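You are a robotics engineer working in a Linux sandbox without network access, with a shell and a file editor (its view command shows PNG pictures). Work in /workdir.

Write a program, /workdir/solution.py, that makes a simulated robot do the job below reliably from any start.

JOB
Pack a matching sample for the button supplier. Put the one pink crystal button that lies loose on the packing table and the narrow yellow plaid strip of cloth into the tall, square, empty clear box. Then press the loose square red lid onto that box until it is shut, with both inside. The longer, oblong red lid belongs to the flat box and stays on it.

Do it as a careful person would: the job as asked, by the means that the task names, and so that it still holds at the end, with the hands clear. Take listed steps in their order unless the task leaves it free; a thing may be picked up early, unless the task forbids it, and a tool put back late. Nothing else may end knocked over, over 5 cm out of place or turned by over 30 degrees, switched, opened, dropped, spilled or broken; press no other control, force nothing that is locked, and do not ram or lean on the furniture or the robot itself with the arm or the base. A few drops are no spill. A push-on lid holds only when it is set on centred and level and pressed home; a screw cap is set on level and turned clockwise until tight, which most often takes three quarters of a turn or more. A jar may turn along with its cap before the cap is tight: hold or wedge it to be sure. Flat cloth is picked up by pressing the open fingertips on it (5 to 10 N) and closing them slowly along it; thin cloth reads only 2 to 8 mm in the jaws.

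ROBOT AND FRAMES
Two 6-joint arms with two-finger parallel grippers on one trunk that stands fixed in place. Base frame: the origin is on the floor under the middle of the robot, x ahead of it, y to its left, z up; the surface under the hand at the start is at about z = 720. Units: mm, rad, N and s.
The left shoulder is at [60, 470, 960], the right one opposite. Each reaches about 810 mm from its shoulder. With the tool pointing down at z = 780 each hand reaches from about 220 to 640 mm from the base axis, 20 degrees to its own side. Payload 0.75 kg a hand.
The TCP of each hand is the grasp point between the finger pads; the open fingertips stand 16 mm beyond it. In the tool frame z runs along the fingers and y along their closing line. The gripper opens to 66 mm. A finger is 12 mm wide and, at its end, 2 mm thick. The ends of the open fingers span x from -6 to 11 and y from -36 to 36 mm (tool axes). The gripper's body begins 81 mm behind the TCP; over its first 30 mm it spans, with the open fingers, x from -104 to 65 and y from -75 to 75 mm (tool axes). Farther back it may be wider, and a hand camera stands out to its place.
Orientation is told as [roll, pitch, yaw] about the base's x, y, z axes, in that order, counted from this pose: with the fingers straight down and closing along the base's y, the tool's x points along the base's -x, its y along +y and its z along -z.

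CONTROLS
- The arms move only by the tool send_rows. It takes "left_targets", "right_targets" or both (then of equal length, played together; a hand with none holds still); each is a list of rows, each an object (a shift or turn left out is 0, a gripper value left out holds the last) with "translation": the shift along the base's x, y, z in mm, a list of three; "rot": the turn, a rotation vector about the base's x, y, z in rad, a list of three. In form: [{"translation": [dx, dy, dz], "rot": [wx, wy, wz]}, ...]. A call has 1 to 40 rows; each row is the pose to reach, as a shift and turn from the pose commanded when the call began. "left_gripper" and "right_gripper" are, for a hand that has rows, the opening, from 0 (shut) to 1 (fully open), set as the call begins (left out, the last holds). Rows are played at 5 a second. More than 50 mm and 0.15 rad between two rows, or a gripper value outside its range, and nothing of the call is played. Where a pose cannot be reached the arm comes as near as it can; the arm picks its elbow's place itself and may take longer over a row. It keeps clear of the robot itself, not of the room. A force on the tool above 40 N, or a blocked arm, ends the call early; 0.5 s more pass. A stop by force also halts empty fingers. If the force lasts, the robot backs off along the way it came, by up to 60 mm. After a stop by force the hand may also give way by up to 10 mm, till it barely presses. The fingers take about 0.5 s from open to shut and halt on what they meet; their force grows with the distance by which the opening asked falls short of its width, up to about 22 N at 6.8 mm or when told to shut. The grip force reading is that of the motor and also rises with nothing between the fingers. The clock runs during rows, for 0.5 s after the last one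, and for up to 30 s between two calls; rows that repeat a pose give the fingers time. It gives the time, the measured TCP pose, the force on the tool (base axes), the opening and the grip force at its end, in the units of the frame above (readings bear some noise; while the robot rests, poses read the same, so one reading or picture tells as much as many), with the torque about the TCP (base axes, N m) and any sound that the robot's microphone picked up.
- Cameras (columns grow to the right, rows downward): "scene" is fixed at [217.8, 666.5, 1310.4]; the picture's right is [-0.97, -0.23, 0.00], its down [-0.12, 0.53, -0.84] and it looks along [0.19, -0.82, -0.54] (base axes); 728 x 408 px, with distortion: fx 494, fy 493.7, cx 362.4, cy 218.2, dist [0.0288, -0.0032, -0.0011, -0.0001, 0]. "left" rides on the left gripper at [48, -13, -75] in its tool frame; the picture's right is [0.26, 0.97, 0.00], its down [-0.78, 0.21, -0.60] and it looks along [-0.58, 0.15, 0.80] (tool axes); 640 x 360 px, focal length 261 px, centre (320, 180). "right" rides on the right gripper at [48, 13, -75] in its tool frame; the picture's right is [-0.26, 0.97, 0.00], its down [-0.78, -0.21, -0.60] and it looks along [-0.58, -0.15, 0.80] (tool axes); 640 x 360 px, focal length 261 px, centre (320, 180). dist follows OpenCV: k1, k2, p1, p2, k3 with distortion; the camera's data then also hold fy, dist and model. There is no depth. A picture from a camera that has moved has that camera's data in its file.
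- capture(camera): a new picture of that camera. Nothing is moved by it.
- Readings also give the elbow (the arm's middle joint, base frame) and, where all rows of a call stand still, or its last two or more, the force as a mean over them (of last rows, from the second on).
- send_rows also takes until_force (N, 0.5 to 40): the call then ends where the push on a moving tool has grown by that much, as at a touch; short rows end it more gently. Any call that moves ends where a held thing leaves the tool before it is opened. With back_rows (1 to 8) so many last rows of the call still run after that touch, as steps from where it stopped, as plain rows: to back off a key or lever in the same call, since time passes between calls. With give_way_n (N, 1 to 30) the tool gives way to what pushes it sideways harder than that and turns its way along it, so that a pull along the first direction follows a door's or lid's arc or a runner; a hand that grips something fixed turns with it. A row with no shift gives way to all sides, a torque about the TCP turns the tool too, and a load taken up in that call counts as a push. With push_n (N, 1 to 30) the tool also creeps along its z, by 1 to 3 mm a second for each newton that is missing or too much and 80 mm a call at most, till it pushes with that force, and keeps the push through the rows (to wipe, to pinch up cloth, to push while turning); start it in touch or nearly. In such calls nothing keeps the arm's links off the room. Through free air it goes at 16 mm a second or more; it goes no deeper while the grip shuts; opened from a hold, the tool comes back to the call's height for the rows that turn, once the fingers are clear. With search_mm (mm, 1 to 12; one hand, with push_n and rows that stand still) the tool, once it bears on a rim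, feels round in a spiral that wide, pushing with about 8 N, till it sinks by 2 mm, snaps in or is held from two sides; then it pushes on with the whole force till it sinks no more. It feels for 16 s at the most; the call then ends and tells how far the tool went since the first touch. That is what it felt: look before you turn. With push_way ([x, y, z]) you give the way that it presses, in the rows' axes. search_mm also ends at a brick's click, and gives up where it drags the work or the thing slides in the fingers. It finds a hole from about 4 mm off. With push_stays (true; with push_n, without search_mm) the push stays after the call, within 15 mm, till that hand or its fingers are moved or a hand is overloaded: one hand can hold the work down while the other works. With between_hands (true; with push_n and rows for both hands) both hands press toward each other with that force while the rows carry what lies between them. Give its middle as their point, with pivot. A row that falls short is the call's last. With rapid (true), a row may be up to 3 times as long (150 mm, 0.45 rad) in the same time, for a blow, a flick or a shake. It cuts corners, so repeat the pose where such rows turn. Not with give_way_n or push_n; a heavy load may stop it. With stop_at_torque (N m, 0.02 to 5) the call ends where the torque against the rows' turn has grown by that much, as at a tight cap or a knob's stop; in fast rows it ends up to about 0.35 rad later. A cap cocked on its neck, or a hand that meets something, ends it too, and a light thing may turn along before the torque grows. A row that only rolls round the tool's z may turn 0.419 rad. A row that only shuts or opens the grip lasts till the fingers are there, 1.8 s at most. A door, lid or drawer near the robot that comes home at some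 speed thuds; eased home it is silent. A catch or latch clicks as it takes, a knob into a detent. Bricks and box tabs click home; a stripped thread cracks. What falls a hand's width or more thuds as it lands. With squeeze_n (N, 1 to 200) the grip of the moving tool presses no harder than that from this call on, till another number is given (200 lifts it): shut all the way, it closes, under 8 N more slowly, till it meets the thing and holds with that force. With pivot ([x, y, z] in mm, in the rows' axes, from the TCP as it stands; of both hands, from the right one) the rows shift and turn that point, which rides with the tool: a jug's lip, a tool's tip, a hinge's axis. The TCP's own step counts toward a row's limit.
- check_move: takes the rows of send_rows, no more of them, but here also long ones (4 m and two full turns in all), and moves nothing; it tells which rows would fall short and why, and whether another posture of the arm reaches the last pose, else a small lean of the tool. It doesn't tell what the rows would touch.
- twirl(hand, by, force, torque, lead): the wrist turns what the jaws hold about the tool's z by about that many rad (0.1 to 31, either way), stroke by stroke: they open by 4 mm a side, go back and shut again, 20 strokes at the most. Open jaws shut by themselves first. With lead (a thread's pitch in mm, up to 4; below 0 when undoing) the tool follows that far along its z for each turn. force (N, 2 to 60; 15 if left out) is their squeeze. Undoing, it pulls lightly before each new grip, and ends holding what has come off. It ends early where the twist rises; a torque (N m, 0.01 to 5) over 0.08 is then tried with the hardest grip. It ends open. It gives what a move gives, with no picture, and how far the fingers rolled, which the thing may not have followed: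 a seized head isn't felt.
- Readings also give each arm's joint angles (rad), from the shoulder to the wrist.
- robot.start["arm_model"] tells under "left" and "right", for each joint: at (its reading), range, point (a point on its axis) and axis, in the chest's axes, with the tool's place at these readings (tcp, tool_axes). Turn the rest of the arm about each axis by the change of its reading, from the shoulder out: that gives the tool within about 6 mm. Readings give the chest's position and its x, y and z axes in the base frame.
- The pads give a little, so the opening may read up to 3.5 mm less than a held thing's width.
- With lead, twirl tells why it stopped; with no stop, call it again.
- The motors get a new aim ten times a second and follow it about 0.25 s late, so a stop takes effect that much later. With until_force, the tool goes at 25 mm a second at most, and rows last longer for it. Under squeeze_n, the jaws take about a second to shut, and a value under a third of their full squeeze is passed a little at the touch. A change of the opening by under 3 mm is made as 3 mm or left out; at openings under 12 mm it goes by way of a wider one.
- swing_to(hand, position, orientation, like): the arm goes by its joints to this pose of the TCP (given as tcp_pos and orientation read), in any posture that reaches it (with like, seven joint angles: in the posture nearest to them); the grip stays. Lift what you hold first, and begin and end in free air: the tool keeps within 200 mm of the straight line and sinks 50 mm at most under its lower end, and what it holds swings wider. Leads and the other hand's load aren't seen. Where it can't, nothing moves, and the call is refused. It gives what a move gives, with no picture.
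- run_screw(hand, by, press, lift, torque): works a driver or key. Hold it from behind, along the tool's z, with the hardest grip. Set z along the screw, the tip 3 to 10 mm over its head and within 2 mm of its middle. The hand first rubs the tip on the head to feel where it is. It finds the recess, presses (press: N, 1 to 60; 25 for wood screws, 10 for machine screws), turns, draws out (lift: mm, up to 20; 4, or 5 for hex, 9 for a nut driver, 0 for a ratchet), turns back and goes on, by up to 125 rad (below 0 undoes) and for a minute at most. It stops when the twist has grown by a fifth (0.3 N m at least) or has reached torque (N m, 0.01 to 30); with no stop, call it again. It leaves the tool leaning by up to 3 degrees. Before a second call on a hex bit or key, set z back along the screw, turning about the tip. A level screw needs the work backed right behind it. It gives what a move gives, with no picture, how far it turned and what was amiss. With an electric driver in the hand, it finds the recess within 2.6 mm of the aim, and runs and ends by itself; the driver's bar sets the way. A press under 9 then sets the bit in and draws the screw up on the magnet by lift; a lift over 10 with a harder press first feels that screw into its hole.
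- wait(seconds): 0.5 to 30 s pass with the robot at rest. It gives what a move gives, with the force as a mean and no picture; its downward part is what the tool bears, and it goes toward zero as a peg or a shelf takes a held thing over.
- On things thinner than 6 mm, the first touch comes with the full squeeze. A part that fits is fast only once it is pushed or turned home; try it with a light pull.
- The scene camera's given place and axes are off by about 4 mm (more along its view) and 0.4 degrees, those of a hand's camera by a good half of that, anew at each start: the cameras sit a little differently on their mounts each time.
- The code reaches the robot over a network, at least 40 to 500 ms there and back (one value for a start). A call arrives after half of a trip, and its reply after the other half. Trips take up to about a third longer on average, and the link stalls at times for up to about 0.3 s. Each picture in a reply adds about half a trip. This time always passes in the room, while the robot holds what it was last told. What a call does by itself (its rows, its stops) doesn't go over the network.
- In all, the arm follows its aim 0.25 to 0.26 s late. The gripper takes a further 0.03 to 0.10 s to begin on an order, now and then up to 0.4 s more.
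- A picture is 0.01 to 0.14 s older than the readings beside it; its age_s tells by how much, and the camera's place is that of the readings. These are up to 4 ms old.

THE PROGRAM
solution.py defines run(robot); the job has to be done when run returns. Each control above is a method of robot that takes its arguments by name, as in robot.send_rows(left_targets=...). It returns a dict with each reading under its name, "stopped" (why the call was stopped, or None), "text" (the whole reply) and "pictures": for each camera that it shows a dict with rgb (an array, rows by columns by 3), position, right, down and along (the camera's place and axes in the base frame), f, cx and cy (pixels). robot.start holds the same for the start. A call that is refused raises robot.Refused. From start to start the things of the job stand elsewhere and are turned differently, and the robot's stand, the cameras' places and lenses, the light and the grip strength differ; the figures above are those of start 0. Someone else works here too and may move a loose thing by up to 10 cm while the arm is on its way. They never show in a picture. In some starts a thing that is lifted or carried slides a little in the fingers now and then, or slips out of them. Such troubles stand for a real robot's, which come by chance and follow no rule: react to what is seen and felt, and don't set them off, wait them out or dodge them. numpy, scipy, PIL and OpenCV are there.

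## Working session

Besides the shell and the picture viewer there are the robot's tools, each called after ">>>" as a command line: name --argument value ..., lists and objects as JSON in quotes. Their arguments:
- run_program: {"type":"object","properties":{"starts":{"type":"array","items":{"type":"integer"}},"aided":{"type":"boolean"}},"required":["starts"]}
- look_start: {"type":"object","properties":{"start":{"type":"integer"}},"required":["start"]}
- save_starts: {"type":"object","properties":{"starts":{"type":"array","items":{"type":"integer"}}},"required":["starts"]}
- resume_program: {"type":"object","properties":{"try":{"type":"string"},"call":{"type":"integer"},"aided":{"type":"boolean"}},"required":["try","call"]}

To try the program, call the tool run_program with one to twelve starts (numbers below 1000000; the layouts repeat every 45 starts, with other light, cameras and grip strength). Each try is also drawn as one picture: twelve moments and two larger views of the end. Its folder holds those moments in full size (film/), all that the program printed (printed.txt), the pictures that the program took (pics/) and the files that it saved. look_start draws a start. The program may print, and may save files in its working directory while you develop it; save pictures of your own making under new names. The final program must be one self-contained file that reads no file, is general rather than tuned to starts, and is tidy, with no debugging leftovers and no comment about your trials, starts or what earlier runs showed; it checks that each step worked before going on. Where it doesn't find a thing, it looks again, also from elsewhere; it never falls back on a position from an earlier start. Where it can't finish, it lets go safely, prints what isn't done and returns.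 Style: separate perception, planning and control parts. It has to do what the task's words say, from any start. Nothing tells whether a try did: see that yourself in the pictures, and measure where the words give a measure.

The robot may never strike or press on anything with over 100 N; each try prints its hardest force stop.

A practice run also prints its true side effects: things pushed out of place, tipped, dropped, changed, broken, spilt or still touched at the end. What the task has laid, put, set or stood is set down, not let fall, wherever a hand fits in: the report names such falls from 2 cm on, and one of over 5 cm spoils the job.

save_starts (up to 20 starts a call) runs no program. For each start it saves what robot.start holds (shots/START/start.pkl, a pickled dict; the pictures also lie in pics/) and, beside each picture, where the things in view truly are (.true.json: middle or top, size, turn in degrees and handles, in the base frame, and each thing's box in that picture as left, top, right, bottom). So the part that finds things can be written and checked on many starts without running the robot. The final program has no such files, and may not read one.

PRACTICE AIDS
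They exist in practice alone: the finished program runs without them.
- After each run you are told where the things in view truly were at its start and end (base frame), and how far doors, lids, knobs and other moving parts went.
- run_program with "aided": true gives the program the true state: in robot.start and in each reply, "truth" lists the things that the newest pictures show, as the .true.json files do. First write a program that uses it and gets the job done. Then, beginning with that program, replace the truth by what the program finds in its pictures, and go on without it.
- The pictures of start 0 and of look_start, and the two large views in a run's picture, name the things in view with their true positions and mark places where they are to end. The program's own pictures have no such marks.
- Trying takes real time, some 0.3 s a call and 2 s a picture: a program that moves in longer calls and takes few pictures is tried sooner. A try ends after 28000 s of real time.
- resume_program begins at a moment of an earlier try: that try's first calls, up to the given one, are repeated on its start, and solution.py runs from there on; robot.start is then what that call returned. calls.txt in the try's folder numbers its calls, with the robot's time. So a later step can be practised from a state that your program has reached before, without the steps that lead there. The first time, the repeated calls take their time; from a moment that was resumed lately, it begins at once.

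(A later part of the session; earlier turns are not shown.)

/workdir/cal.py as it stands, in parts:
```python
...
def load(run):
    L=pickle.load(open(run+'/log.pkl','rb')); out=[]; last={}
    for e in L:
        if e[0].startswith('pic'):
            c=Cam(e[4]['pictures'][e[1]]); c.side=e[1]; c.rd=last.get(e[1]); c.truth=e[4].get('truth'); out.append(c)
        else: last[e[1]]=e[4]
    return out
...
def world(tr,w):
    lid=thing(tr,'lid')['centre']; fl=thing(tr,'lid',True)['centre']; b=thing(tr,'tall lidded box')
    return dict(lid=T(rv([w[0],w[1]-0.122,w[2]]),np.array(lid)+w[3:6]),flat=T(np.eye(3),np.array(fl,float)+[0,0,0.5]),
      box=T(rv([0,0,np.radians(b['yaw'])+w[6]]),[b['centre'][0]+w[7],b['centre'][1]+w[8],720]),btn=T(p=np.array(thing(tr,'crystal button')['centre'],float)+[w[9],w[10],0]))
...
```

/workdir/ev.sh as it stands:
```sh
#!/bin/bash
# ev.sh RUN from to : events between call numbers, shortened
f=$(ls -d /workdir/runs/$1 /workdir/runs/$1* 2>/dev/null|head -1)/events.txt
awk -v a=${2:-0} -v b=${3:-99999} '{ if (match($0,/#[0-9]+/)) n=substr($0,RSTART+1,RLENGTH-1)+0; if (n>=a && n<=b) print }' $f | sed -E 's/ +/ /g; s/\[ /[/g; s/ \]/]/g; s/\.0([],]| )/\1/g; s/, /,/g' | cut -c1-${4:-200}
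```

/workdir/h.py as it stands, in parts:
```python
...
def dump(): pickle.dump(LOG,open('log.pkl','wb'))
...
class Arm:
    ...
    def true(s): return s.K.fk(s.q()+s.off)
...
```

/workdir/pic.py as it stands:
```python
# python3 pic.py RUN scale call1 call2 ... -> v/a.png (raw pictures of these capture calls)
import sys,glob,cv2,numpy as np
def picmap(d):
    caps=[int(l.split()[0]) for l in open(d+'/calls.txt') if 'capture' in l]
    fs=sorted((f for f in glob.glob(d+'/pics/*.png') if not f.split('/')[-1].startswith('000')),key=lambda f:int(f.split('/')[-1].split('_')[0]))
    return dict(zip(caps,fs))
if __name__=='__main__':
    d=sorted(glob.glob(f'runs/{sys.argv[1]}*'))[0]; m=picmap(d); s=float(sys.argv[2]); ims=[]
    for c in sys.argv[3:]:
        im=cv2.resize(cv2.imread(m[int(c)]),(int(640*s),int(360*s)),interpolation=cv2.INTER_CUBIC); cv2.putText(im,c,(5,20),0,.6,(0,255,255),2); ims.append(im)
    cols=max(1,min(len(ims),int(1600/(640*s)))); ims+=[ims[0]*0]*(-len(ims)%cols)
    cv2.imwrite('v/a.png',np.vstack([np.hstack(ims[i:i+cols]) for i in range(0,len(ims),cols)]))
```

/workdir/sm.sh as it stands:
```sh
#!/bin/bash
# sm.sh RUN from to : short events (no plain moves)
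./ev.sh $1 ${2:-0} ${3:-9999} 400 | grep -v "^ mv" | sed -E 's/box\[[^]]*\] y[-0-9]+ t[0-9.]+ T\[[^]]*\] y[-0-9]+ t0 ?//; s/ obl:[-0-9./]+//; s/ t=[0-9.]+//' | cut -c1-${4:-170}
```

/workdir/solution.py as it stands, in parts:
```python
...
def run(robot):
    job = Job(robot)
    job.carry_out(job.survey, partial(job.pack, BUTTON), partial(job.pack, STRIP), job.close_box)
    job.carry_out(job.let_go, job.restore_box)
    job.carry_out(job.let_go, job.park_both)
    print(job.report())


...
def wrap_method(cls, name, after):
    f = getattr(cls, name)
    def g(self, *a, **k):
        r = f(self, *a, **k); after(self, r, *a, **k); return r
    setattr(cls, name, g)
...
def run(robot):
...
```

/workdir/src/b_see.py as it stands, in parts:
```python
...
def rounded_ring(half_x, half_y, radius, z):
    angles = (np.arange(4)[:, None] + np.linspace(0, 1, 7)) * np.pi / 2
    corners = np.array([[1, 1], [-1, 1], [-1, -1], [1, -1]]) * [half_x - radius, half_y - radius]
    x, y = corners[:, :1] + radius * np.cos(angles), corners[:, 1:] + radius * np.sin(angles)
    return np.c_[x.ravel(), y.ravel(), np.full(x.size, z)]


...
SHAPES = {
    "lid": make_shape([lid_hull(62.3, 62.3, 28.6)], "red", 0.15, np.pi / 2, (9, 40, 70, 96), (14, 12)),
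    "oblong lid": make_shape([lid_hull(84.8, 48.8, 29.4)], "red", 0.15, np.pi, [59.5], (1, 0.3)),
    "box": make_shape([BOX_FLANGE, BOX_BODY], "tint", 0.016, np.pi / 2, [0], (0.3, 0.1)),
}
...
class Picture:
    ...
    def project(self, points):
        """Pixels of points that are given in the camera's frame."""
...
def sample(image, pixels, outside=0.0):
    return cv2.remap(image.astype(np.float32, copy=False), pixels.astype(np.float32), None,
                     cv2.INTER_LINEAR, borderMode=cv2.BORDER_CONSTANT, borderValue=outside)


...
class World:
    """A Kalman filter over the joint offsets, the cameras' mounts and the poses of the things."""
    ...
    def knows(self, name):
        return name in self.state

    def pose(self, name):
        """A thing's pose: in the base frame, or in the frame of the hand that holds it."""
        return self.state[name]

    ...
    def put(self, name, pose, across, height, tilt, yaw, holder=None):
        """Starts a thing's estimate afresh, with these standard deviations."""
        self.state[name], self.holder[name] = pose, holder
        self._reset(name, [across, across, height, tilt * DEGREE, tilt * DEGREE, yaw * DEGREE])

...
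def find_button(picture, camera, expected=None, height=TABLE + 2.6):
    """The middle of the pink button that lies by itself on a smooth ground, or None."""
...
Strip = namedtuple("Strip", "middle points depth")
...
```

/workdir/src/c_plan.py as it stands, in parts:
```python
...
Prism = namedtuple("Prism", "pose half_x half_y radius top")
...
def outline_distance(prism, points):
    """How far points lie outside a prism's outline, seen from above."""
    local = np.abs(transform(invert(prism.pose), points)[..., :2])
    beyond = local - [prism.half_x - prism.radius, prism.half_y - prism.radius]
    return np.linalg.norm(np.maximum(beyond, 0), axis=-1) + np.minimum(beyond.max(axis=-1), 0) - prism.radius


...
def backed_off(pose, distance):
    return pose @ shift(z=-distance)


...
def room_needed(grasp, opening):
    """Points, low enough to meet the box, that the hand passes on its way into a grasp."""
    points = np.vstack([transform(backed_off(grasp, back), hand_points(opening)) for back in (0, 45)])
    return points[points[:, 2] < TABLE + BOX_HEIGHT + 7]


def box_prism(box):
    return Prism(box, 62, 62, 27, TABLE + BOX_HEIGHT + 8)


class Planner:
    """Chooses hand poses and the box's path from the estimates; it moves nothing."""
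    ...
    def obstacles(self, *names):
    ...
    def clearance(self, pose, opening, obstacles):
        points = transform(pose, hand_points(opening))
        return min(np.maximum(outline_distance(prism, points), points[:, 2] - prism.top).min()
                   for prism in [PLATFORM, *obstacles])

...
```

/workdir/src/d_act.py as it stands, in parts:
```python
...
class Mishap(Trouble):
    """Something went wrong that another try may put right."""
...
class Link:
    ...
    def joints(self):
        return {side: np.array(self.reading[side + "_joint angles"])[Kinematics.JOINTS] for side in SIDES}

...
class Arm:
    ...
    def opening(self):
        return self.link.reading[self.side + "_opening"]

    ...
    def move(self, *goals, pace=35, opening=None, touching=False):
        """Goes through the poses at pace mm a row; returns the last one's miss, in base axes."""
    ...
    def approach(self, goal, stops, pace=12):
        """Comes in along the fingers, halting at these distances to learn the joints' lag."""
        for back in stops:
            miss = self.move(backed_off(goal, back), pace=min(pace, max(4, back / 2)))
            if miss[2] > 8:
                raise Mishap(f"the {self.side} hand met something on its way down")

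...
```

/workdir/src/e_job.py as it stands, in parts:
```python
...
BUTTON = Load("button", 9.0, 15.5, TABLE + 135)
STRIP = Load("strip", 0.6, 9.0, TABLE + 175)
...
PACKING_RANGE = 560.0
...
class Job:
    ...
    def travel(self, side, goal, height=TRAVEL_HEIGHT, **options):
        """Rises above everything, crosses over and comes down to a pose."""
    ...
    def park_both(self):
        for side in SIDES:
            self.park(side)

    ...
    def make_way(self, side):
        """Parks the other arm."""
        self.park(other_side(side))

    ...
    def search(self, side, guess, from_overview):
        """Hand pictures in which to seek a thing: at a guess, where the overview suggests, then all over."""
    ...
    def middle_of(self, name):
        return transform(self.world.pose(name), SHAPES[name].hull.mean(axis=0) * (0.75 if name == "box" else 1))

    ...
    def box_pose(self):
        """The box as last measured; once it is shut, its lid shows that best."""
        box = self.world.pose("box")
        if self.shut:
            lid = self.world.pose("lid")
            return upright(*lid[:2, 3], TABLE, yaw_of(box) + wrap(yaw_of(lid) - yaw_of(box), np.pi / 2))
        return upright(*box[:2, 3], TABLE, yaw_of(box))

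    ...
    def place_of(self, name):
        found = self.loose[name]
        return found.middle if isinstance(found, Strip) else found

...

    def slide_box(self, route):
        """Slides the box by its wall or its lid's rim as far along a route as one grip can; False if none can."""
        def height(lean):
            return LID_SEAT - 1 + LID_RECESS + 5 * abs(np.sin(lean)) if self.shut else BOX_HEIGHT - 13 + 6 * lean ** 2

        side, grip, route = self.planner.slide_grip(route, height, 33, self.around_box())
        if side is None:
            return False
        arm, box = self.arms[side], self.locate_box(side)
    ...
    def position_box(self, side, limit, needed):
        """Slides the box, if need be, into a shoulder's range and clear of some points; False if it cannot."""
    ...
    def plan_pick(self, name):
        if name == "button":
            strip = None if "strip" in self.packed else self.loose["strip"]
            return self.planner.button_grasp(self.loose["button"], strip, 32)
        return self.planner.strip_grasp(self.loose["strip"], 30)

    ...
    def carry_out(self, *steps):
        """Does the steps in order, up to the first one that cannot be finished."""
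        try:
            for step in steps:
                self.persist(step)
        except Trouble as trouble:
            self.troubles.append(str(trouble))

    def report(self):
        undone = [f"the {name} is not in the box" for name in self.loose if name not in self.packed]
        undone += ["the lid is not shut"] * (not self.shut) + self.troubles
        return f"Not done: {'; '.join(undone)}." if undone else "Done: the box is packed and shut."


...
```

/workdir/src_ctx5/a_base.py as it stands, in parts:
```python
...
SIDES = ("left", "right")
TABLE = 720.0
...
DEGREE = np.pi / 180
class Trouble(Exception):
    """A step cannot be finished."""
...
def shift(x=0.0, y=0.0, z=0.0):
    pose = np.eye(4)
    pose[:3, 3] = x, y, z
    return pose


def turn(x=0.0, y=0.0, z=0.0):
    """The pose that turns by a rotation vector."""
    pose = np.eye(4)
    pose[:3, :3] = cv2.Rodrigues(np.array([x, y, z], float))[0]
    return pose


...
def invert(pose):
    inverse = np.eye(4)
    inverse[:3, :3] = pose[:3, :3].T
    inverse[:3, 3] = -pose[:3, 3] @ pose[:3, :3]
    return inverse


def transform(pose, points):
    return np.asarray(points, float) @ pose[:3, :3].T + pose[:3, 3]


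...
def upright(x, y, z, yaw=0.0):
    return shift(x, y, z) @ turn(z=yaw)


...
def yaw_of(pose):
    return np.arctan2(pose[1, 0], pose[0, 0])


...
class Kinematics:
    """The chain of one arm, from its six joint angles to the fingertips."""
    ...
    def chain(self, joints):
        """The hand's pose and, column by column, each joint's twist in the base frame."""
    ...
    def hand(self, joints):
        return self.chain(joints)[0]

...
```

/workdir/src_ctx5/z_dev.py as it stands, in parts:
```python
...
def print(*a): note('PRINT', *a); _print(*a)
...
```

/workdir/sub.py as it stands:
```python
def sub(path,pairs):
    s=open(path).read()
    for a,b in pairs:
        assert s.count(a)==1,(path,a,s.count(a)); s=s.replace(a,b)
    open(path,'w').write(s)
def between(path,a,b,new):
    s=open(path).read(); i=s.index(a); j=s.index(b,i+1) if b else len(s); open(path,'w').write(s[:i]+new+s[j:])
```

>>> run_program --starts '[21,23,26,27,28,31,32,33]' --aided true

```text
start 21: the program ran to its end; ended at 324 s after 189 calls; force stops 0; side effects: none; picture: runs/033_start21/film.png
truly, at the start (base frame, mm): crystal button middle [389.0, 302.0, 723.0], turned 129.0 degrees; tall lidded box middle [452.0, 77.0, 766.0], turned 106.0 degrees; plaid strip middle [426.0, 247.0, 721.0], its own corners [[383.0, 273.0, 721.0], [416.0, 204.0, 724.0], [451.0, 218.0, 721.0], [445.0, 254.0, 721.0]], 100% lying open; lid middle [397.0, -130.0, 791.0], turned -90.0 degrees; lid middle [440.0, -120.0, 779.0], turned 0.0 degrees; flat button box middle [440.0, -120.0, 750.0], turned 0.0 degrees; square tub middle [590.0, -280.0, 754.0], turned -90.0 degrees; lilac crystal button middle [552.0, 237.0, 723.0], turned -6.0 degrees; lilac crystal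 button middle [564.0, 212.0, 723.0], turned 26.0 degrees
truly, at the end (base frame, mm): oblong tub middle [502.0, 493.0, 745.0], turned -87.0 degrees; lid middle [440.0, -120.0, 779.0], turned 1.0 degrees; narrow zip bag middle [581.0, 375.0, 722.0], its own corners [[541.0, 405.0, 721.0], [537.0, 351.0, 722.0], [617.0, 345.0, 723.0], [621.0, 400.0, 721.0]], 100% lying open; lid middle [460.0, 68.0, 811.0], turned 105.0 degrees; lilac crystal button middle [552.0, 237.0, 723.0], turned -6.0 degrees; flat button box middle [440.0, -120.0, 750.0], turned 1.0 degrees; lilac crystal button middle [567.0, 247.0, 723.0], turned -76.0 degrees; lilac crystal button middle [566.0, 230.0, 723.0], turned 5.0 degrees; square tub middle [590.0, -280.0, 754.0], turned -90.0 degrees; lilac crystal button middle [581.0, 251.0, 723.0], turned -36.0 degrees; lilac crystal button middle [564.0, 212.0, 723.0], turned 26.0 degrees; small zip bag middle [584.0, 237.0, 724.0], its own corners [[532.0, 246.0, 725.0], [556.0, 192.0, 725.0], [637.0, 228.0, 722.0], [612.0, 282.0, 721.0]], 100% lying open; lilac crystal button middle [586.0, 237.0, 723.0], turned -86.0 degrees; medium zip bag middle [625.0, 389.0, 721.0], its own corners [[587.0, 346.0, 720.0], [653.0, 339.0, 722.0], [662.0, 430.0, 720.0], [597.0, 437.0, 720.0]], 100% lying open; lilac crystal button middle [578.0, 218.0, 723.0], turned 86.0 degrees; medium zip bag middle [633.0, 404.0, 725.0], its own corners [[597.0, 359.0, 725.0], [663.0, 355.0, 724.0], [669.0, 447.0, 727.0], [603.0, 451.0, 728.0]], 100% lying open
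Done: the box is packed and shut.

start 23: the program ran to its end; ended at 358 s after 198 calls; force stops 0; side effects: none; picture: runs/033_start23/film.png
truly, at the start (base frame, mm): crystal button middle [398.0, 230.0, 723.0], turned -18.0 degrees; tall lidded box middle [434.0, 4.0, 766.0], turned -132.0 degrees; plaid strip middle [476.0, 197.0, 721.0], its own corners [[433.0, 223.0, 721.0], [466.0, 154.0, 724.0], [501.0, 168.0, 721.0], [495.0, 204.0, 721.0]], 100% lying open; lid middle [447.0, -180.0, 791.0], turned -90.0 degrees; lid middle [490.0, -170.0, 779.0], turned 0.0 degrees; flat button box middle [490.0, -170.0, 750.0], turned 0.0 degrees; lilac crystal button middle [603.0, 187.0, 723.0], turned -6.0 degrees; lilac crystal button middle [614.0, 161.0, 723.0], turned 26.0 degrees; lilac crystal button middle [616.0, 180.0, 723.0], turned 4.0 degrees; lilac crystal button middle [617.0, 196.0, 723.0], turned -76.0 degrees; lilac crystal button middle [628.0, 168.0, 723.0], turned 86.0 degrees; small zip bag middle [634.0, 187.0, 724.0], its own corners [[582.0, 196.0, 725.0], [606.0, 142.0, 725.0], [687.0, 177.0, 722.0], [662.0, 232.0, 721.0]], 100% lying open; lilac crystal button middle [636.0, 187.0, 723.0], turned -86.0 degrees; lilac crystal button middle [631.0, 201.0, 723.0], turned -36.0 degrees; lilac crystal button middle [645.0, 175.0, 723.0], turned -28.0 degrees; square tub middle [640.0, -330.0, 754.0], turned -90.0 degrees
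truly, at the end (base frame, mm): tall lidded box middle [436.0, 1.0, 766.0], turned -132.0 degrees; plaid strip middle [431.0, -7.0, 728.0], its own corners [[433.0, -16.0, 724.0], [420.0, -47.0, 728.0], [450.0, -23.0, 724.0], [442.0, 5.0, 735.0]], 100% lying open; lilac crystal button middle [524.0, 399.0, 728.0], turned 55.0 degrees; crystal button middle [523.0, 434.0, 727.0], turned -24.0 degrees; lilac crystal button middle [525.0, 384.0, 728.0], turned 84.0 degrees; crystal button middle [524.0, 449.0, 727.0], turned -37.0 degrees; lilac crystal button middle [522.0, 484.0, 728.0], turned -72.0 degrees; lilac crystal button middle [534.0, 374.0, 729.0], turned 42.0 degrees; lid middle [489.0, -174.0, 779.0], turned 2.0 degrees; lilac crystal button middle [538.0, 400.0, 730.0], turned 84.0 degrees; lilac crystal button middle [539.0, 387.0, 729.0], turned -66.0 degrees; crystal button middle [541.0, 434.0, 727.0], turned 5.0 degrees; lilac crystal button middle [548.0, 376.0, 732.0], turned -13.0 degrees; crystal button middle [522.0, 510.0, 728.0], turned -18.0 degrees; narrow zip bag of eight lilac buttons middle [550.0, 442.0, 734.0], its own corners [[597.0, 418.0, 728.0], [594.0, 471.0, 729.0], [502.0, 466.0, 738.0], [505.0, 413.0, 737.0]], 100% lying open; narrow zip bag of seven lilac buttons middle [554.0, 388.0, 735.0], its own corners [[507.0, 411.0, 730.0], [510.0, 359.0, 729.0], [603.0, 364.0, 738.0], [599.0, 417.0, 739.0]], 100% lying open
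Trying again: the box is no longer where it was.
Done: the box is packed and shut.

start 26: the program ran to its end; ended at 329 s after 204 calls; force stops 0; side effects: none; picture: runs/033_start26/film.png
truly, at the start (base frame, mm): crystal button middle [315.0, 120.0, 723.0], turned 80.0 degrees; tall lidded box middle [571.0, 137.0, 766.0], turned 140.0 degrees; plaid strip middle [476.0, 297.0, 721.0], its own corners [[433.0, 323.0, 721.0], [466.0, 254.0, 724.0], [501.0, 268.0, 721.0], [495.0, 304.0, 721.0]], 100% lying open; lid middle [447.0, -80.0, 791.0], turned -90.0 degrees; lid middle [490.0, -70.0, 779.0], turned 0.0 degrees; flat button box middle [490.0, -70.0, 750.0], turned 0.0 degrees; lilac crystal button middle [603.0, 287.0, 723.0], turned -6.0 degrees; lilac crystal button middle [614.0, 261.0, 723.0], turned 26.0 degrees; lilac crystal button middle [616.0, 280.0, 723.0], turned 4.0 degrees; lilac crystal button middle [617.0, 296.0, 723.0], turned -76.0 degrees; lilac crystal button middle [628.0, 268.0, 723.0], turned 86.0 degrees; small zip bag middle [634.0, 287.0, 724.0], its own corners [[582.0, 296.0, 725.0], [606.0, 242.0, 725.0], [687.0, 277.0, 722.0], [662.0, 332.0, 721.0]], 100% lying open; square tub middle [640.0, -230.0, 754.0], turned -90.0 degrees; lilac crystal button middle [631.0, 301.0, 723.0], turned -36.0 degrees; lilac crystal button middle [636.0, 287.0, 723.0], turned -86.0 degrees; lilac crystal button middle [646.0, 275.0, 723.0], turned -28.0 degrees
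truly, at the end (base frame, mm): tall lidded box middle [577.0, 138.0, 766.0], turned 141.0 degrees; lilac crystal button middle [525.0, 484.0, 728.0], turned 84.0 degrees; lilac crystal button middle [524.0, 499.0, 728.0], turned 55.0 degrees; lilac crystal button middle [534.0, 474.0, 729.0], turned 42.0 degrees; lilac crystal button middle [539.0, 487.0, 729.0], turned -66.0 degrees; lilac crystal button middle [548.0, 476.0, 732.0], turned -13.0 degrees; lilac crystal button middle [538.0, 500.0, 730.0], turned 84.0 degrees; crystal button middle [523.0, 534.0, 727.0], turned -24.0 degrees; narrow zip bag of seven lilac buttons middle [554.0, 488.0, 735.0], its own corners [[507.0, 511.0, 730.0], [510.0, 459.0, 729.0], [603.0, 464.0, 738.0], [599.0, 517.0, 739.0]], 100% lying open; lilac crystal button middle [551.0, 495.0, 732.0], turned -43.0 degrees; crystal button middle [524.0, 549.0, 727.0], turned -37.0 degrees; lilac crystal button middle [557.0, 482.0, 727.0], turned -59.0 degrees; narrow zip bag of lilac buttons and one blue middle [558.0, 488.0, 727.0], its own corners [[606.0, 464.0, 729.0], [603.0, 517.0, 729.0], [510.0, 512.0, 726.0], [513.0, 459.0, 725.0]], 100% lying open; crystal button middle [541.0, 534.0, 727.0], turned 5.0 degrees; lilac crystal button middle [551.0, 530.0, 733.0], turned -53.0 degrees; crystal button middle [559.0, 502.0, 727.0], turned 48.0 degrees
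Done: the box is packed and shut.

start 27: the program ran to its end; ended at 303 s after 187 calls; force stops 0; side effects: none; picture: runs/033_start27/film.png
truly, at the start (base frame, mm): crystal button middle [411.0, 128.0, 723.0], turned 123.0 degrees; tall lidded box middle [551.0, 72.0, 766.0], turned 8.0 degrees; plaid strip middle [426.0, 197.0, 721.0], its own corners [[383.0, 223.0, 721.0], [416.0, 154.0, 724.0], [451.0, 168.0, 721.0], [445.0, 204.0, 721.0]], 100% lying open; lid middle [397.0, -180.0, 791.0], turned -90.0 degrees; lid middle [440.0, -170.0, 779.0], turned 0.0 degrees; flat button box middle [440.0, -170.0, 750.0], turned 0.0 degrees; square tub middle [590.0, -330.0, 754.0], turned -90.0 degrees; lilac crystal button middle [564.0, 161.0, 723.0], turned 26.0 degrees
truly, at the end (base frame, mm): tall lidded box middle [551.0, 71.0, 766.0], turned 5.0 degrees; lilac crystal button middle [474.0, 399.0, 728.0], turned 55.0 degrees; lilac crystal button middle [475.0, 384.0, 728.0], turned 84.0 degrees; crystal button middle [473.0, 434.0, 727.0], turned -24.0 degrees; crystal button middle [474.0, 449.0, 727.0], turned -37.0 degrees; lilac crystal button middle [484.0, 374.0, 729.0], turned 42.0 degrees; lilac crystal button middle [488.0, 400.0, 730.0], turned 84.0 degrees; lilac crystal button middle [489.0, 387.0, 729.0], turned -66.0 degrees; lilac crystal button middle [472.0, 484.0, 728.0], turned -72.0 degrees; lilac crystal button middle [498.0, 376.0, 732.0], turned -13.0 degrees; narrow zip bag of seven lilac buttons middle [504.0, 388.0, 735.0], its own corners [[457.0, 411.0, 730.0], [460.0, 359.0, 729.0], [553.0, 364.0, 738.0], [549.0, 417.0, 739.0]], 100% lying open; crystal button middle [491.0, 434.0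, 727.0], turned 5.0 degrees; lilac crystal button middle [501.0, 430.0, 733.0], turned -53.0 degrees; lilac crystal button middle [501.0, 395.0, 732.0], turned -43.0 degrees; narrow zip bag of eight lilac buttons middle [500.0, 442.0, 734.0], its own corners [[547.0, 418.0, 728.0], [544.0, 471.0, 729.0], [452.0, 466.0, 738.0], [455.0, 413.0, 737.0]], 100% lying open; lilac crystal button middle [499.0, 444.0, 733.0], turned -33.0 degrees
Done: the box is packed and shut.

start 28: the program ran to its end; ended at 309 s after 194 calls; force stops 0; side effects: none; picture: runs/033_start28/film.png
truly, at the start (base frame, mm): crystal button middle [340.0, 207.0, 723.0], turned -177.0 degrees; tall lidded box middle [388.0, 4.0, 766.0], turned -137.0 degrees; plaid strip middle [426.0, 197.0, 721.0], its own corners [[383.0, 223.0, 721.0], [416.0, 154.0, 724.0], [451.0, 168.0, 721.0], [445.0, 204.0, 721.0]], 100% lying open; lid middle [397.0, -180.0, 791.0], turned -90.0 degrees; lid middle [440.0, -170.0, 779.0], turned 0.0 degrees; flat button box middle [440.0, -170.0, 750.0], turned 0.0 degrees; lilac crystal button middle [552.0, 187.0, 723.0], turned -6.0 degrees; lilac crystal button middle [564.0, 162.0, 723.0], turned 26.0 degrees; lilac crystal button middle [566.0, 180.0, 723.0], turned 5.0 degrees; lilac crystal button middle [567.0, 197.0, 723.0], turned -76.0 degrees; lilac crystal button middle [578.0, 168.0, 723.0], turned 86.0 degrees; small zip bag middle [584.0, 187.0, 724.0], its own corners [[532.0, 196.0, 725.0], [556.0, 142.0, 725.0], [637.0, 178.0, 722.0], [612.0, 232.0, 721.0]], 100% lying open; lilac crystal button middle [581.0, 201.0, 723.0], turned -36.0 degrees; lilac crystal button middle [586.0, 187.0, 723.0], turned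 -86.0 degrees; lilac crystal button middle [595.0, 175.0, 723.0], turned -28.0 degrees; narrow zip bag middle [581.0, 325.0, 722.0], its own corners [[541.0, 355.0, 721.0], [537.0, 301.0, 722.0], [617.0, 295.0, 723.0], [621.0, 350.0, 721.0]], 100% lying open
truly, at the end (base frame, mm): tall lidded box middle [394.0, -3.0, 766.0], turned -138.0 degrees; plaid strip middle [382.0, -8.0, 727.0], its own corners [[357.0, 23.0, 725.0], [348.0, -22.0, 727.0], [383.0, -37.0, 725.0], [406.0, -12.0, 730.0]], 100% lying open; oblong tub middle [502.0, 443.0, 745.0], turned -87.0 degrees; lid middle [441.0, -171.0, 779.0], turned 1.0 degrees; flat button box middle [441.0, -171.0, 750.0], turned 1.0 degrees; square tub middle [590.0, -330.0, 754.0], turned -90.0 degrees; narrow zip bag middle [581.0, 325.0, 722.0], its own corners [[541.0, 355.0, 721.0], [537.0, 301.0, 722.0], [617.0, 295.0, 723.0], [621.0, 350.0, 721.0]], 100% lying open; lilac crystal button middle [552.0, 187.0, 723.0], turned -6.0 degrees; medium zip bag middle [625.0, 339.0, 721.0], its own corners [[587.0, 296.0, 720.0], [653.0, 289.0, 722.0], [662.0, 380.0, 720.0], [597.0, 387.0, 720.0]], 100% lying open; medium zip bag middle [633.0, 354.0, 725.0], its own corners [[597.0, 309.0, 725.0], [663.0, 305.0, 724.0], [669.0, 397.0, 727.0], [603.0, 401.0, 728.0]], 100% lying open; lilac crystal button middle [567.0, 197.0, 723.0], turned -76.0 degrees
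Done: the box is packed and shut.

start 31: the program ran to its end; ended at 361 s after 206 calls; force stops 0; side effects: none; picture: runs/033_start31/film.png
truly, at the start (base frame, mm): crystal button middle [214.0, 114.0, 723.0], turned -47.0 degrees; tall lidded box middle [494.0, 84.0, 766.0], turned -44.0 degrees; plaid strip middle [426.0, 247.0, 721.0], its own corners [[383.0, 273.0, 721.0], [416.0, 204.0, 724.0], [451.0, 218.0, 721.0], [445.0, 254.0, 721.0]], 100% lying open; lid middle [397.0, -130.0, 791.0], turned -90.0 degrees; lid middle [440.0, -120.0, 779.0], turned 0.0 degrees; flat button box middle [440.0, -120.0, 750.0], turned 0.0 degrees; lilac crystal button middle [553.0, 237.0, 723.0], turned -6.0 degrees; lilac crystal button middle [564.0, 211.0, 723.0], turned 26.0 degrees; lilac crystal button middle [566.0, 230.0, 723.0], turned 4.0 degrees; lilac crystal button middle [578.0, 218.0, 723.0], turned 86.0 degrees; lilac crystal button middle [567.0, 246.0, 723.0], turned -76.0 degrees; small zip bag middle [584.0, 237.0, 724.0], its own corners [[532.0, 246.0, 725.0], [556.0, 192.0, 725.0], [637.0, 227.0, 722.0], [612.0, 282.0, 721.0]], 100% lying open; lilac crystal button middle [586.0, 237.0, 723.0], turned -86.0 degrees; lilac crystal button middle [581.0, 251.0, 723.0], turned -36.0 degrees; lilac crystal button middle [595.0, 225.0, 723.0], turned -28.0 degrees
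truly, at the end (base frame, mm): tall lidded box middle [498.0, 84.0, 766.0], turned -44.0 degrees; lilac crystal button middle [475.0, 434.0, 728.0], turned 84.0 degrees; lilac crystal button middle [474.0, 449.0, 728.0], turned 55.0 degrees; lilac crystal button middle [484.0, 424.0, 729.0], turned 42.0 degrees; lilac crystal button middle [489.0, 437.0, 729.0], turned -66.0 degrees; lilac crystal button middle [488.0, 450.0, 730.0], turned 84.0 degrees; crystal button middle [473.0, 484.0, 727.0], turned -24.0 degrees; lilac crystal button middle [498.0, 426.0, 732.0], turned -13.0 degrees; narrow zip bag of seven lilac buttons middle [504.0, 438.0, 735.0], its own corners [[457.0, 461.0, 730.0], [460.0, 409.0, 729.0], [553.0, 414.0, 738.0], [549.0, 467.0, 739.0]], 100% lying open; lilac crystal button middle [501.0, 445.0, 732.0], turned -43.0 degrees; crystal button middle [474.0, 499.0, 727.0], turned -37.0 degrees; lilac crystal button middle [501.0, 480.0, 733.0], turned -53.0 degrees; crystal button middle [491.0, 484.0, 727.0], turned 5.0 degrees; lilac crystal button middle [507.0, 432.0, 727.0], turned -59.0 degrees; narrow zip bag of eight lilac buttons middle [500.0, 492.0, 734.0], its own corners [[547.0, 468.0, 728.0], [544.0, 521.0, 729.0], [452.0, 516.0, 738.0], [455.0, 463.0, 737.0]], 100% lying open; lilac crystal button middle [499.0, 494.0, 733.0], turned -33.0 degrees
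Done: the box is packed and shut.

start 32: the program ran to its end; ended at 284 s after 186 calls; force stops 0; side effects: none; picture: runs/033_start32/film.png
truly, at the start (base frame, mm): crystal button middle [391.0, 126.0, 723.0], turned 141.0 degrees; tall lidded box middle [497.0, 28.0, 766.0], turned 72.0 degrees; plaid strip middle [476.0, 247.0, 721.0], its own corners [[433.0, 273.0, 721.0], [466.0, 204.0, 724.0], [501.0, 218.0, 721.0], [495.0, 254.0, 721.0]], 100% lying open; lid middle [447.0, -130.0, 791.0], turned -90.0 degrees; lid middle [490.0, -120.0, 779.0], turned 0.0 degrees
truly, at the end (base frame, mm): tall lidded box middle [496.0, 16.0, 766.0], turned 71.0 degrees; plaid strip middle [489.0, 10.0, 726.0], its own corners [[451.0, 23.0, 725.0], [466.0, -16.0, 727.0], [504.0, -15.0, 725.0], [513.0, 17.0, 731.0]], 100% lying open; lid middle [490.0, -120.0, 779.0], turned 0.0 degrees; narrow zip bag middle [631.0, 375.0, 722.0], its own corners [[591.0, 405.0, 721.0], [587.0, 350.0, 722.0], [667.0, 345.0, 723.0], [671.0, 400.0, 721.0]], 100% lying open; flat button box middle [490.0, -120.0, 750.0], turned 0.0 degrees
Done: the box is packed and shut.

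start 33: the program ran to its end; ended at 96 s after 52 calls; force stops 0; side effects: none; picture: runs/033_start33/film.png
truly, at the start (base frame, mm): crystal button middle [390.0, 89.0, 723.0], turned 54.0 degrees; tall lidded box middle [531.0, 50.0, 766.0], turned 71.0 degrees; plaid strip middle [476.0, 247.0, 721.0], its own corners [[433.0, 273.0, 721.0], [466.0, 204.0, 724.0], [501.0, 218.0, 721.0], [495.0, 254.0, 721.0]], 100% lying open; lid middle [447.0, -130.0, 791.0], turned -90.0 degrees; lid middle [490.0, -120.0, 779.0], turned 0.0 degrees; flat button box middle [490.0, -120.0, 750.0], turned 0.0 degrees; lilac crystal button middle [603.0, 237.0, 723.0], turned -6.0 degrees; lilac crystal button middle [614.0, 211.0, 723.0], turned 26.0 degrees; lilac crystal button middle [616.0, 230.0, 723.0], turned 4.0 degrees; lilac crystal button middle [617.0, 246.0, 723.0], turned -76.0 degrees; lilac crystal button middle [628.0, 218.0, 723.0], turned 86.0 degrees; small zip bag middle [634.0, 237.0, 724.0], its own corners [[582.0, 246.0, 725.0], [606.0, 192.0, 725.0], [687.0, 227.0, 722.0], [662.0, 282.0, 721.0]], 100% lying open; lilac crystal button middle [631.0, 251.0, 723.0], turned -36.0 degrees; lilac crystal button middle [636.0, 237.0, 723.0], turned -86.0 degrees; lilac crystal button middle [525.0, 434.0, 728.0], turned 84.0 degrees; lilac crystal button middle [548.0, 426.0, 732.0], turned -13.0 degrees
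truly, at the end (base frame, mm): crystal button middle [390.0, 89.0, 723.0], turned 54.0 degrees; tall lidded box middle [531.0, 50.0, 766.0], turned 71.0 degrees; plaid strip middle [476.0, 247.0, 721.0], its own corners [[433.0, 273.0, 721.0], [466.0, 204.0, 724.0], [501.0, 218.0, 721.0], [495.0, 254.0, 721.0]], 100% lying open; lilac crystal button middle [525.0, 434.0, 728.0], turned 84.0 degrees; lilac crystal button middle [524.0, 449.0, 728.0], turned 55.0 degrees; crystal button middle [523.0, 484.0, 727.0], turned -24.0 degrees; lilac crystal button middle [539.0, 437.0, 729.0], turned -66.0 degrees; lilac crystal button middle [538.0, 450.0, 730.0], turned 84.0 degrees; lilac crystal button middle [548.0, 426.0, 732.0], turned -13.0 degrees; crystal button middle [524.0, 499.0, 727.0], turned -37.0 degrees; narrow zip bag of seven lilac buttons middle [554.0, 438.0, 735.0], its own corners [[507.0, 461.0, 730.0], [510.0, 409.0, 729.0], [603.0, 414.0, 738.0], [599.0, 467.0, 739.0]], 100% lying open; lilac crystal button middle [551.0, 445.0, 732.0], turned -43.0 degrees; lid middle [447.0, -130.0, 791.0], turned -90.0 degrees; crystal button middle [541.0, 484.0, 727.0], turned 5.0 degrees; lilac crystal button middle [551.0, 480.0, 733.0], turned -53.0 degrees; lilac crystal button middle [557.0, 432.0, 727.0], turned -59.0 degrees
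Not done: the button is not in the box; the strip is not in the box; the lid is not shut; the box could not be brought into reach.
```

```bash
cd /workdir; ./sm.sh 033_start33 34 60 200; cat > t42.py <<'E'
import sys,pickle,os,glob
run_dir=os.path.abspath(sorted(glob.glob(f'runs/{sys.argv[1]}*'))[0]); last=int(sys.argv[2])
log=pickle.load(open(run_dir+'/log.pkl','rb'))
exec(open(sys.argv[3] if len(sys.argv)>3 else run_dir+'/solution.py').read())
from pic import picmap
PM=picmap(run_dir)
def fat(rep,i):
    rep=dict(rep); rep['pictures']={k:{**v,'rgb':cv2.imread(PM[i] if i else f'{run_dir}/pics/000_{k}.png')[...,::-1].copy()} for k,v in rep.get('pictures',{}).items()}; return rep
class Done(BaseException): pass
class Fake:
    class Refused(Exception): pass
    def __init__(s): s.i=0; s.start=fat(log[0][2],0)
    def nxt(s,kind):
        s.i+=1
        if s.i>last or s.i>=len(log) or log[s.i][0]!=kind: raise Done()
        s.last=fat(log[s.i][2],s.i); return s.last
    def send_rows(s,**k): return s.nxt('send')
    def capture(s,**k): return s.nxt('cap')
F=Fake()
wrap_method(Planner,'box_route',lambda p,r,*a:_print('route',None if r is None else [q[:2,3] for q in r[::3]+r[-1:]]))
wrap_method(Planner,'slide_grip',lambda p,r,*a:_print('grip',r[0],r[2] and r[2][-1][:2,3]))
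wrap_method(Job,'plan_pick',lambda p,r,*a:_print('pick',r[0],r[1][:3,3],r[1][:3,2]))
os.makedirs('/tmp/rp',exist_ok=True); os.chdir('/tmp/rp')
try: run(F)
except Done: pass
E
python3 t42.py 033_start33 52; ls; cat t2[01].py | head -60
```

```text
 see #35 left lid:1.00/0.40/1 box:1.00/1.00/0 lid[439.5 -126.8 790.5] y-0 t6.7 T[447,-130,791] y-90 t7
 see #37 left lid:1.00/0.50/1 box:0.96/0.96/0 lid[439.4 -126.9 790.5] y-0 t6.7 T[447,-130,791] y-90 t7
 see #39 left lid:1.00/0.46/1 box:0.96/0.96/1 lid[438.9 -126.6 790.6] y0 t6.7 T[447,-130,791] y-90 t7
 see #42 right lid:- box:1.00/1.00/0 
 see #45 left lid:0.98/0.68/0 box:0.92/0.75/0 lid[438.6 -126.6 790.7] y-0 t6.6 T[447,-130,791] y-90 t7
 sight button left [381.6 93.2 722.6] [390,89,723]
 see #47 left lid:- box:0.98/0.39/0 
 sight strip left [462.2 249. 721.] [476,247,721]
== pack #47 button
 see #49 left lid:1.00/0.72/1 box:0.95/0.86/0 lid[438.4 -126.9 790.8] y-0 t6.6 T[447,-130,791] y-90 t7
 sight button left [381.4 92.7 722.6] [390,89,723]
== pick #49 button
== position_box #49 left
== recover #49
== restore_box #49
 see #51 left lid:0.96/0.45/0 box:0.98/0.98/0 lid[438.3 -126.8 790.8] y0 t6.6 T[447,-130,791] y-90 t7
== recover #51
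PRINT Not done: the button is not in the box; the strip is not in the box; the lid is not shut; the box could not be brought into reach.
cpu 4.382401813
pick left [381.4  92.7 720. ] [ 0. -0. -1.]
route None
Not done: the button is not in the box; the strip is not in the box; the lid is not shut; the box could not be brought into reach.
ba.pkl
ba.py
base.py
build.sh
cal.py
crop.py
ctx.sh
dbg.py
ds.py
e1.py
e10.py
e11.py
e12.py
e2.py
e3.py
e4.py
e5.py
e6.py
e7.py
e8.py
e9.py
ed1.py
ed2.py
ed3.py
ed4.py
ed5.py
ed6.py
ed7.py
edge.npy
ev.sh
fr.py
fr2.py
geo.py
h.py
jm.py
jm2.py
kin.py
mk.sh
mkset.py
mont.py
pic.py
pics
rp.py
runs
sag.pkl
sag.py
sag2.py
sag3.py
sag4.py
sag5.py
set
set2
set3
shots
slips.py
sm.sh
solution.py
src
src_ctx3
src_ctx4
src_ctx5
start0
sub.py
t1.py
t10.py
t11.py
t12.py
t13.py
t14.py
t15.py
t16.py
t17.py
t2.py
t20.py
t21.py
t3.py
t30.py
t31.py
t32.py
t33.py
t34.py
t35.py
t36.py
t37.py
t38.py
t4.py
t40.py
t41.py
t42.py
t5.py
t5b.py
t6.py
t7.py
t8.py
t9.py
tbl.py
v
z.py
# offline test of the 6-DOF lid search on recorded pictures
import pickle,glob,sys,time,copy
exec(open('ds.py').read().replace("set/*.pkl",sys.argv[1]))
def world_of(r):
    w=World.__new__(World); L=pickle.load(open(f"runs/{r['run']}/log.pkl",'rb'))[0][2]
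    w.chains={s:Kinematics(L,s) for s in SIDES}; w.state=dict(r['state']); w.holder={}; w.covariance=np.zeros((6*len(w.BLOCKS),)*2); w.last_joints=r['joints']; w.lid_may_lean=True
    for s in SIDES: w._reset(s+' joints',np.ones(6)*0.1*DEGREE)
    w._reset('jitter',np.repeat([1.0,0.15*DEGREE],3)); w._reset('oblong lid',[1,1,1,.003,.003,.01]); w.forget('lid'); return w
if __name__=='__main__':
  lo,hi=int(sys.argv[2]),int(sys.argv[3]); ims=[]
  for r in SET:
    if not lo<=r['call']<=hi: continue
    w=world_of(r); p=pic_of(r); t=time.process_time(); ok=w.find(p,'lid'); t=time.process_time()-t; T=r['truth']['lid']
    s=f"{r['run']} {r['call']} {r['camera'][0]} {t:.1f}s T{T['centre']} t{T['tilt']}"
    if ok:
        q=w.pose('lid'); f=w.match(p,'lid'); s+=f" err {np.round(q[:3,3]-T['centre'])} t{tilt_of(q)/DEGREE:.0f} dir {np.arctan2(q[1,2],q[0,2])/DEGREE:.0f} sup {f.support:.2f} cov {f.coverage:.2f}"
    print(s)
import pickle
exec(open('solution.py').read())
np.set_printoptions(suppress=True,precision=2,linewidth=200)
L=pickle.load(open('runs/025_start7/log.pkl','rb'))[0][2]
ch={s:Kinematics(L,s) for s in SIDES}; P=Planner(ch,None)
for flip in (0,1):
  inhand=invert(edge_grip(0,flip,55,5))
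  for yaw in range(0,360,45):
    hand=turn(z=yaw*DEGREE)@invert(inhand); out=np.r_[hand[:2,3],0]/np.linalg.norm(hand[:2,3])
    for spot in ([350,170,900],[480,60,900]):
        h=placed_at(turn(*np.cross(out,[0,0,105*DEGREE]))@hand,spot); j=ch['right'].posture(h)
        if j is not None: print(flip,yaw,h[:3,2],j,ch['right'].stretch(h),P.clearance(h,30,[]))
```

```bash
cd /workdir; ls shots | wc -l; ls shots/33 shots/33/pics; python3 - <<'E'
import json,glob,pickle
d=json.load(open(glob.glob('shots/33/pics/*scene*.true.json')[0]))
x=d if isinstance(d,list) else d
print(str(x)[:900])
E
python3 - <<'E'
import pickle,glob,numpy as np
# displacements by the other worker seen in the logs
for f in sorted(glob.glob('runs/0[23]*/log.pkl')):
    L=pickle.load(open(f,'rb')); last={}; sends=[]
    for i,(k,o,r) in enumerate(L):
        if i>70: break
        for t in r.get('truth',[]):
            n=t['name']
            if n not in('tall lidded box','plaid strip','crystal button','lid') or t['centre'][1]>350: continue
            if n=='lid' and t['size'][0]>150: n='obl'
            c=np.array(t['centre'])
            if n in last and 15<np.linalg.norm(c-last[n])<130 and abs(c[2]-last[n][2])<3 and i<56: print(f[5:17],i,n,last[n],c)
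            last[n]=c
E
```

```text
50
shots/33:
pics
start.pkl

shots/33/pics:
000_left.json
000_left.png
000_left.true.json
000_right.json
000_right.png
000_right.true.json
000_scene.json
000_scene.png
000_scene.true.json
{'time_s': 0.0, 'things': [{'name': 'crystal button', 'centre': [390.0, 89.0, 723.0], 'size': [14.0, 14.0, 5.0], 'yaw': 54.0, 'tilt': 0, 'foot_top_z': [720.0, 725.0], 'box': [362, 211, 370, 219]}, {'name': 'tall lidded box', 'centre': [531.0, 50.0, 766.0], 'size': [117.0, 117.0, 93.0], 'yaw': 71.0, 'tilt': 0, 'foot_top_z': [720.0, 813.0], 'box': [386, 216, 484, 314]}, {'name': 'plaid strip', 'centre': [476.0, 247.0, 721.0], 'corners': [[501.0, 218.0, 721.0], [483.0, 272.0, 721.0], [433.0, 273.0, 721.0], [466.0, 204.0, 724.0]], 'top_z': 724.0, 'own_corners': [[433.0, 273.0, 721.0], [466.0, 204.0, 724.0], [501.0, 218.0, 721.0], [495.0, 254.0, 721.0]], 'lies_open': 1.0, 'box': [438, 143, 468, 186]}, {'name': 'lid', 'centre': [447.0, -130.0, 791.0], 'size': [125.0, 125.0, 17.0], 'yaw': -90.0, 'tilt': 7, 'foot_top_z': [774.0, 808.0], 'box': [270, 289, 374, 395]}, {'name': 'lid', 'centre': [49
023_start16/ 41 tall lidded box [346.  56. 766.] [431.  17. 766.]
023_start38/ 50 tall lidded box [368. -38. 766.] [329.  -6. 768.]
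023_start41/ 43 tall lidded box [598.  68. 766.] [546. 100. 766.]
025_start11/ 43 tall lidded box [596. -19. 766.] [535.  22. 766.]
025_start7/l 49 tall lidded box [502.  70. 766.] [505. 143. 768.]
028_start13/ 51 tall lidded box [440.  90. 766.] [342.   6. 768.]
030_start10/ 45 tall lidded box [372.  72. 766.] [418. 140. 766.]
031_start20/ 43 tall lidded box [527. 109. 766.] [470.  51. 766.]
033_start23/ 52 tall lidded box [434.   4. 766.] [512. -12. 766.]
```

```bash
cd /workdir; python3 - <<'E'
from sub import *
between('src/e_job.py','    def pick(self, load):','        arm.approach(grasp, (24, 10))','''    def check_grasp(self, side, load, grasp):
        """Looks from just above a grasp; returns the grasp, corrected if need be."""
        picture, _ = self.observe(side)
        camera = self.world.camera(picture)
        if load is BUTTON:
            expected = self.loose["button"]
            button = find_button(picture, camera, expected)
            if button is None or np.linalg.norm(button - expected) > 12:
                raise Mishap("the button is no longer where it was")
            return shift(*(button - expected)) @ grasp
        line = transform(invert(camera) @ grasp, [[(0, y, 0) for y in np.linspace(-10, 10, 9)]])
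        if sample(picture.is_plain, picture.project(line)).mean() > 0.3:
            raise Mishap("the strip is no longer where it was")
        return grasp

    def pick(self, load):
        """Picks the button or the strip up from the table."""
        name = load.name
        side, grasp = self.plan_pick(name)
        if side is None:
            raise Trouble(f"the {name} is out of reach")
        if not self.position_box(side, PACKING_RANGE, room_needed(grasp, 32)):
            raise Trouble("the box could not be brought into reach")
        arm = self.arms[side]
        self.make_way(side)
        self.travel(side, backed_off(grasp, 45), opening=32 if load is BUTTON else 30)
        grasp = self.check_grasp(side, load, grasp)
''')
E
cat > dry.py <<'E'
# kinematic dry run of the job: python3 dry.py first last moves [v]
import sys,pickle,json,glob,time,traceback
exec(''.join(open(f'/workdir/src/{n}.py').read() for n in 'a_base b_see c_plan d_act e_job'.split()))
np.set_printoptions(suppress=True,precision=0,linewidth=200)
V='v' in sys.argv
def layout(n):
    T={}
    for f in sorted(glob.glob(f'/workdir/shots/{n}/pics/*.true.json')):
        for t in json.load(open(f))['things']:
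            k=t['name']
            if k=='lid' and t['size'][0]>150: k='oblong lid'
            if t['centre'][1]<345 or k=='plaid strip': T[k]=t
    return T
try: STRIP0=pickle.load(open('/workdir/strip0.pkl','rb'))
except Exception: STRIP0=None
def strip_at(c):
    m,p,d=STRIP0; off=np.array([c[0],c[1],0.])-[476,247,0]; return Strip(m+off,p+off,d)
class FakeLink:
    def __init__(s,start): s.heard=''; s.j={k:np.array(start[k+'_joint angles'])[Kinematics.JOINTS] for k in SIDES}; s.reading={k+'_opening':66. for k in SIDES}
    def joints(s): return dict(s.j)
    def dazzled(s,c): return False
class DryArm(Arm):
    width=0
    def _lead(s,j): return np.zeros(6)
    def _play(s,commands,opening):
        s.command=commands[-1]; s.link.j[s.side]=commands[-1]; s.job.rows+=len(commands)
        if opening is not None: s.link.reading[s.side+'_opening']=max(opening,s.width)
        fr=[f.name for f in traceback.extract_stack(limit=7)]
        if 'travel' in fr:
            for c in commands:
                cl=s.job.planner.clearance(s.chain.hand(c),s.opening(),s.job.planner.obstacles())
                if cl<2: s.job.notes.add(f'clear {cl:.0f} in {fr[fr.index("travel")-1]}')
    def grip(s,opening):
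        fr=[f.name for f in traceback.extract_stack(limit=6)]
        s.width=0 if opening>20 else s.job.width if 'pick' in fr else (11 if s.job.shut else 6) if 'slide_box' in fr else 11
        return super().grip(opening)
    def touch_down(s,goal,*a): s.move(goal); return True
class Dry(Job):
    def __init__(s,start,box,button,strip,lid,oblong):
        s.link=FakeLink(start); s.chains={k:Kinematics(start,k) for k in SIDES}; s.world=World(start,s.chains,s.link.joints()); s.planner=Planner(s.chains,s.world)
        s.arms={k:DryArm(k,s.link,s.chains[k],s.world) for k in SIDES}
        for a in s.arms.values(): a.job=s
        s.parked,s.calibrated=set(),set(SIDES); s.loose={'button':button,'strip':strip}; s.packed,s.shut=set(),False; s.held,s.let_go_at=None,{}
        s.box_home,s.troubles=box,[]; s.rows=0; s.notes=set(); s.slides=0; s.sets=0
        for n,p in (('box',box),('lid',lid),('oblong lid',oblong)): s.world.put(n,p,1,1,1,1)
    def observe(s,c,**k): return None,set(SHAPES)
    def shows_box(s,*a): return True
    def locate(s,name,side):
        if not s.world.knows(name): s.world.put(name,s.lid_down,1,1,1,1)
        for _ in s.search(side,s.middle_of(name),lambda p:[]): break
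    def overview(s): s.park_both()
    def seek(s,name): pass
    def is_in_box(s,name): return np.hypot(*(s.place_of(name)[:2]-s.box_pose()[:2,3]))<30
    def check_grasp(s,side,load,grasp): s.width=12 if load is BUTTON else 2; s.grasp=grasp; s.strip=s.loose['strip']; return grasp
    def measure_held_lid(s,side): return s.box_pose()
    def press_lid(s): super().press_lid(); s.link.heard='snap'
    def slide_box(s,route):
        r=super().slide_box(route); s.slides+=r
        if V: print('  slide',route[0][:2,3],route[-1][:2,3],'->',s.box_pose()[:2,3],r)
        return r
    def release(s):
        side,load=s.held; hand=s.arms[side].pose(); s.sets+=1
        if load.name=='lid': s.lid_down=hand@s.world.pose('lid')
        super().release()
        if load is STRIP:
            off=(hand[:3,3]-s.grasp[:3,3])*[1,1,0]; s.loose['strip']=Strip(s.strip.middle+off,s.strip.points+off,s.strip.depth)
        if V: print('  set down',load.name,hand[:3,3])
_print=print
def case(n,k):
    T=layout(n); start=pickle.load(open(f'/workdir/shots/{n}/start.pkl','rb')); rng=np.random.default_rng(100*n+k)
    if 'crystal button' not in T or 'tall lidded box' not in T: return None
    o=T.get('oblong lid'); oc=np.array(o['centre'] if o else np.array(T['lid']['centre'])+[43,10,0])
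    oblong=upright(oc[0],oc[1],779.5); lid=shift(oc[0]-43,oc[1]-10,791)@turn(y=-7*DEGREE)
    b=T['tall lidded box']; home=box=upright(*b['centre'][:2],TABLE,b['yaw']*DEGREE); button=np.array([*T['crystal button']['centre'][:2],722.6]); sc=np.array([oc[0]-14,oc[1]+367]); strip=strip_at(sc); what='-'
    for _ in range(500*(k>0)):
        a=rng.uniform(0,2*np.pi); d=rng.uniform(50,100)*np.array([np.cos(a),np.sin(a),0]); what=['box','box','button','strip'][k%4]
        B=shift(*d)@home if what=='box' else home; U=button+d*(what=='button'); S=strip_at(sc+d[:2]*(what=='strip'))
        rim=transform(B,rounded_ring(60,60,26,0)); P=[Prism(oblong,86,50,29,0),Prism(upright(*lid[:3,3]),63,63,28,0),Prism(shift(oc[0]+150,oc[1]-160),85,85,10,0),Prism(shift(oc[0]+144,oc[1]+357),50,42,10,0)]
        pts=np.vstack([U,S.points])
        if min(outline_distance(p,np.vstack([rim,pts])).min() for p in P)>8 and outline_distance(box_prism(B),pts).min()>12 and np.linalg.norm(S.points-U,axis=1).min()>15 and min(rim[:,0].min(),pts[:,0].min())>195 and B[0,3]<640:
            box,button,strip=B,U,S; break
    J=Dry(start,box,button,strip,lid,oblong); J.box_home=home; return J,f'{n}.{k} {what} box {box[:2,3]} y{yaw_of(box)/DEGREE:.0f} btn {button[:2]} strip {strip.middle[:2]} obl {oc[:2]}'
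if __name__=='__main__':
  cases=[tuple(map(int,a.split('.'))) for a in sys.argv[1:] if '.' in a] or [(n,k) for n in range(int(sys.argv[1]),int(sys.argv[2])) for k in range(int(sys.argv[3]))]
  good=tot=0
  for n,k in cases:
    c=case(n,k)
    if c is None: continue
    J,desc=c; msgs=[]; print=lambda *a:(V and _print(*a),msgs.append(a[0][14:]) if str(a[0]).startswith('Trying') else 0); t=time.time()
    try:
        J.carry_out(partial(J.pack,BUTTON),partial(J.pack,STRIP),J.close_box); J.carry_out(J.let_go,J.restore_box); J.carry_out(J.let_go,J.park_both); rep=J.report()
    except Exception: rep=traceback.format_exc()[-500:]
    ok=rep.startswith('Done'); good+=ok; tot+=1
    if not ok or msgs or J.notes or J.slides>4 or V: _print(desc,'|','ok' if ok else rep[-70:],'| slides',J.slides,'sets',J.sets,sorted(set(msgs)),sorted(J.notes)[:2],flush=True)
  _print('good',good,'of',tot)
E
cat > t43.py <<'E'
import sys; sys.argv=['x','033_start33','47']
src=open('t42.py').read().replace("try: run(F)","wrap_method(Job,'sight',lambda j,r,n,p: n=='strip' and pickle.dump((j.loose[n].middle+[8,-3,0],j.loose[n].points+[8,-3,0],j.loose[n].depth),open('/workdir/strip0.pkl','wb')))\ntry: run(F)")
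exec(src)
E
python3 t43.py; time python3 dry.py 33.0 21.0 v
```

```text
33.0 - box [531.  50.] y71 btn [390.  89.] strip [470. 246.] obl [ 490. -120.] | the box; the lid is not shut; the box could not be brought into reach. | slides 0 sets 0 [] []
  slide [452.  77.] [340.   5.] -> [340.   5.] True
  slide [349.  22.] [450.  75.] -> [450.  75.] True
21.0 - box [452.  77.] y106 btn [389. 302.] strip [420. 246.] obl [ 440. -120.] | ok | slides 2 sets 0 [] []
good 1 of 2
real	0m3.986s
user	0m4.040s
sys	0m0.135s
```

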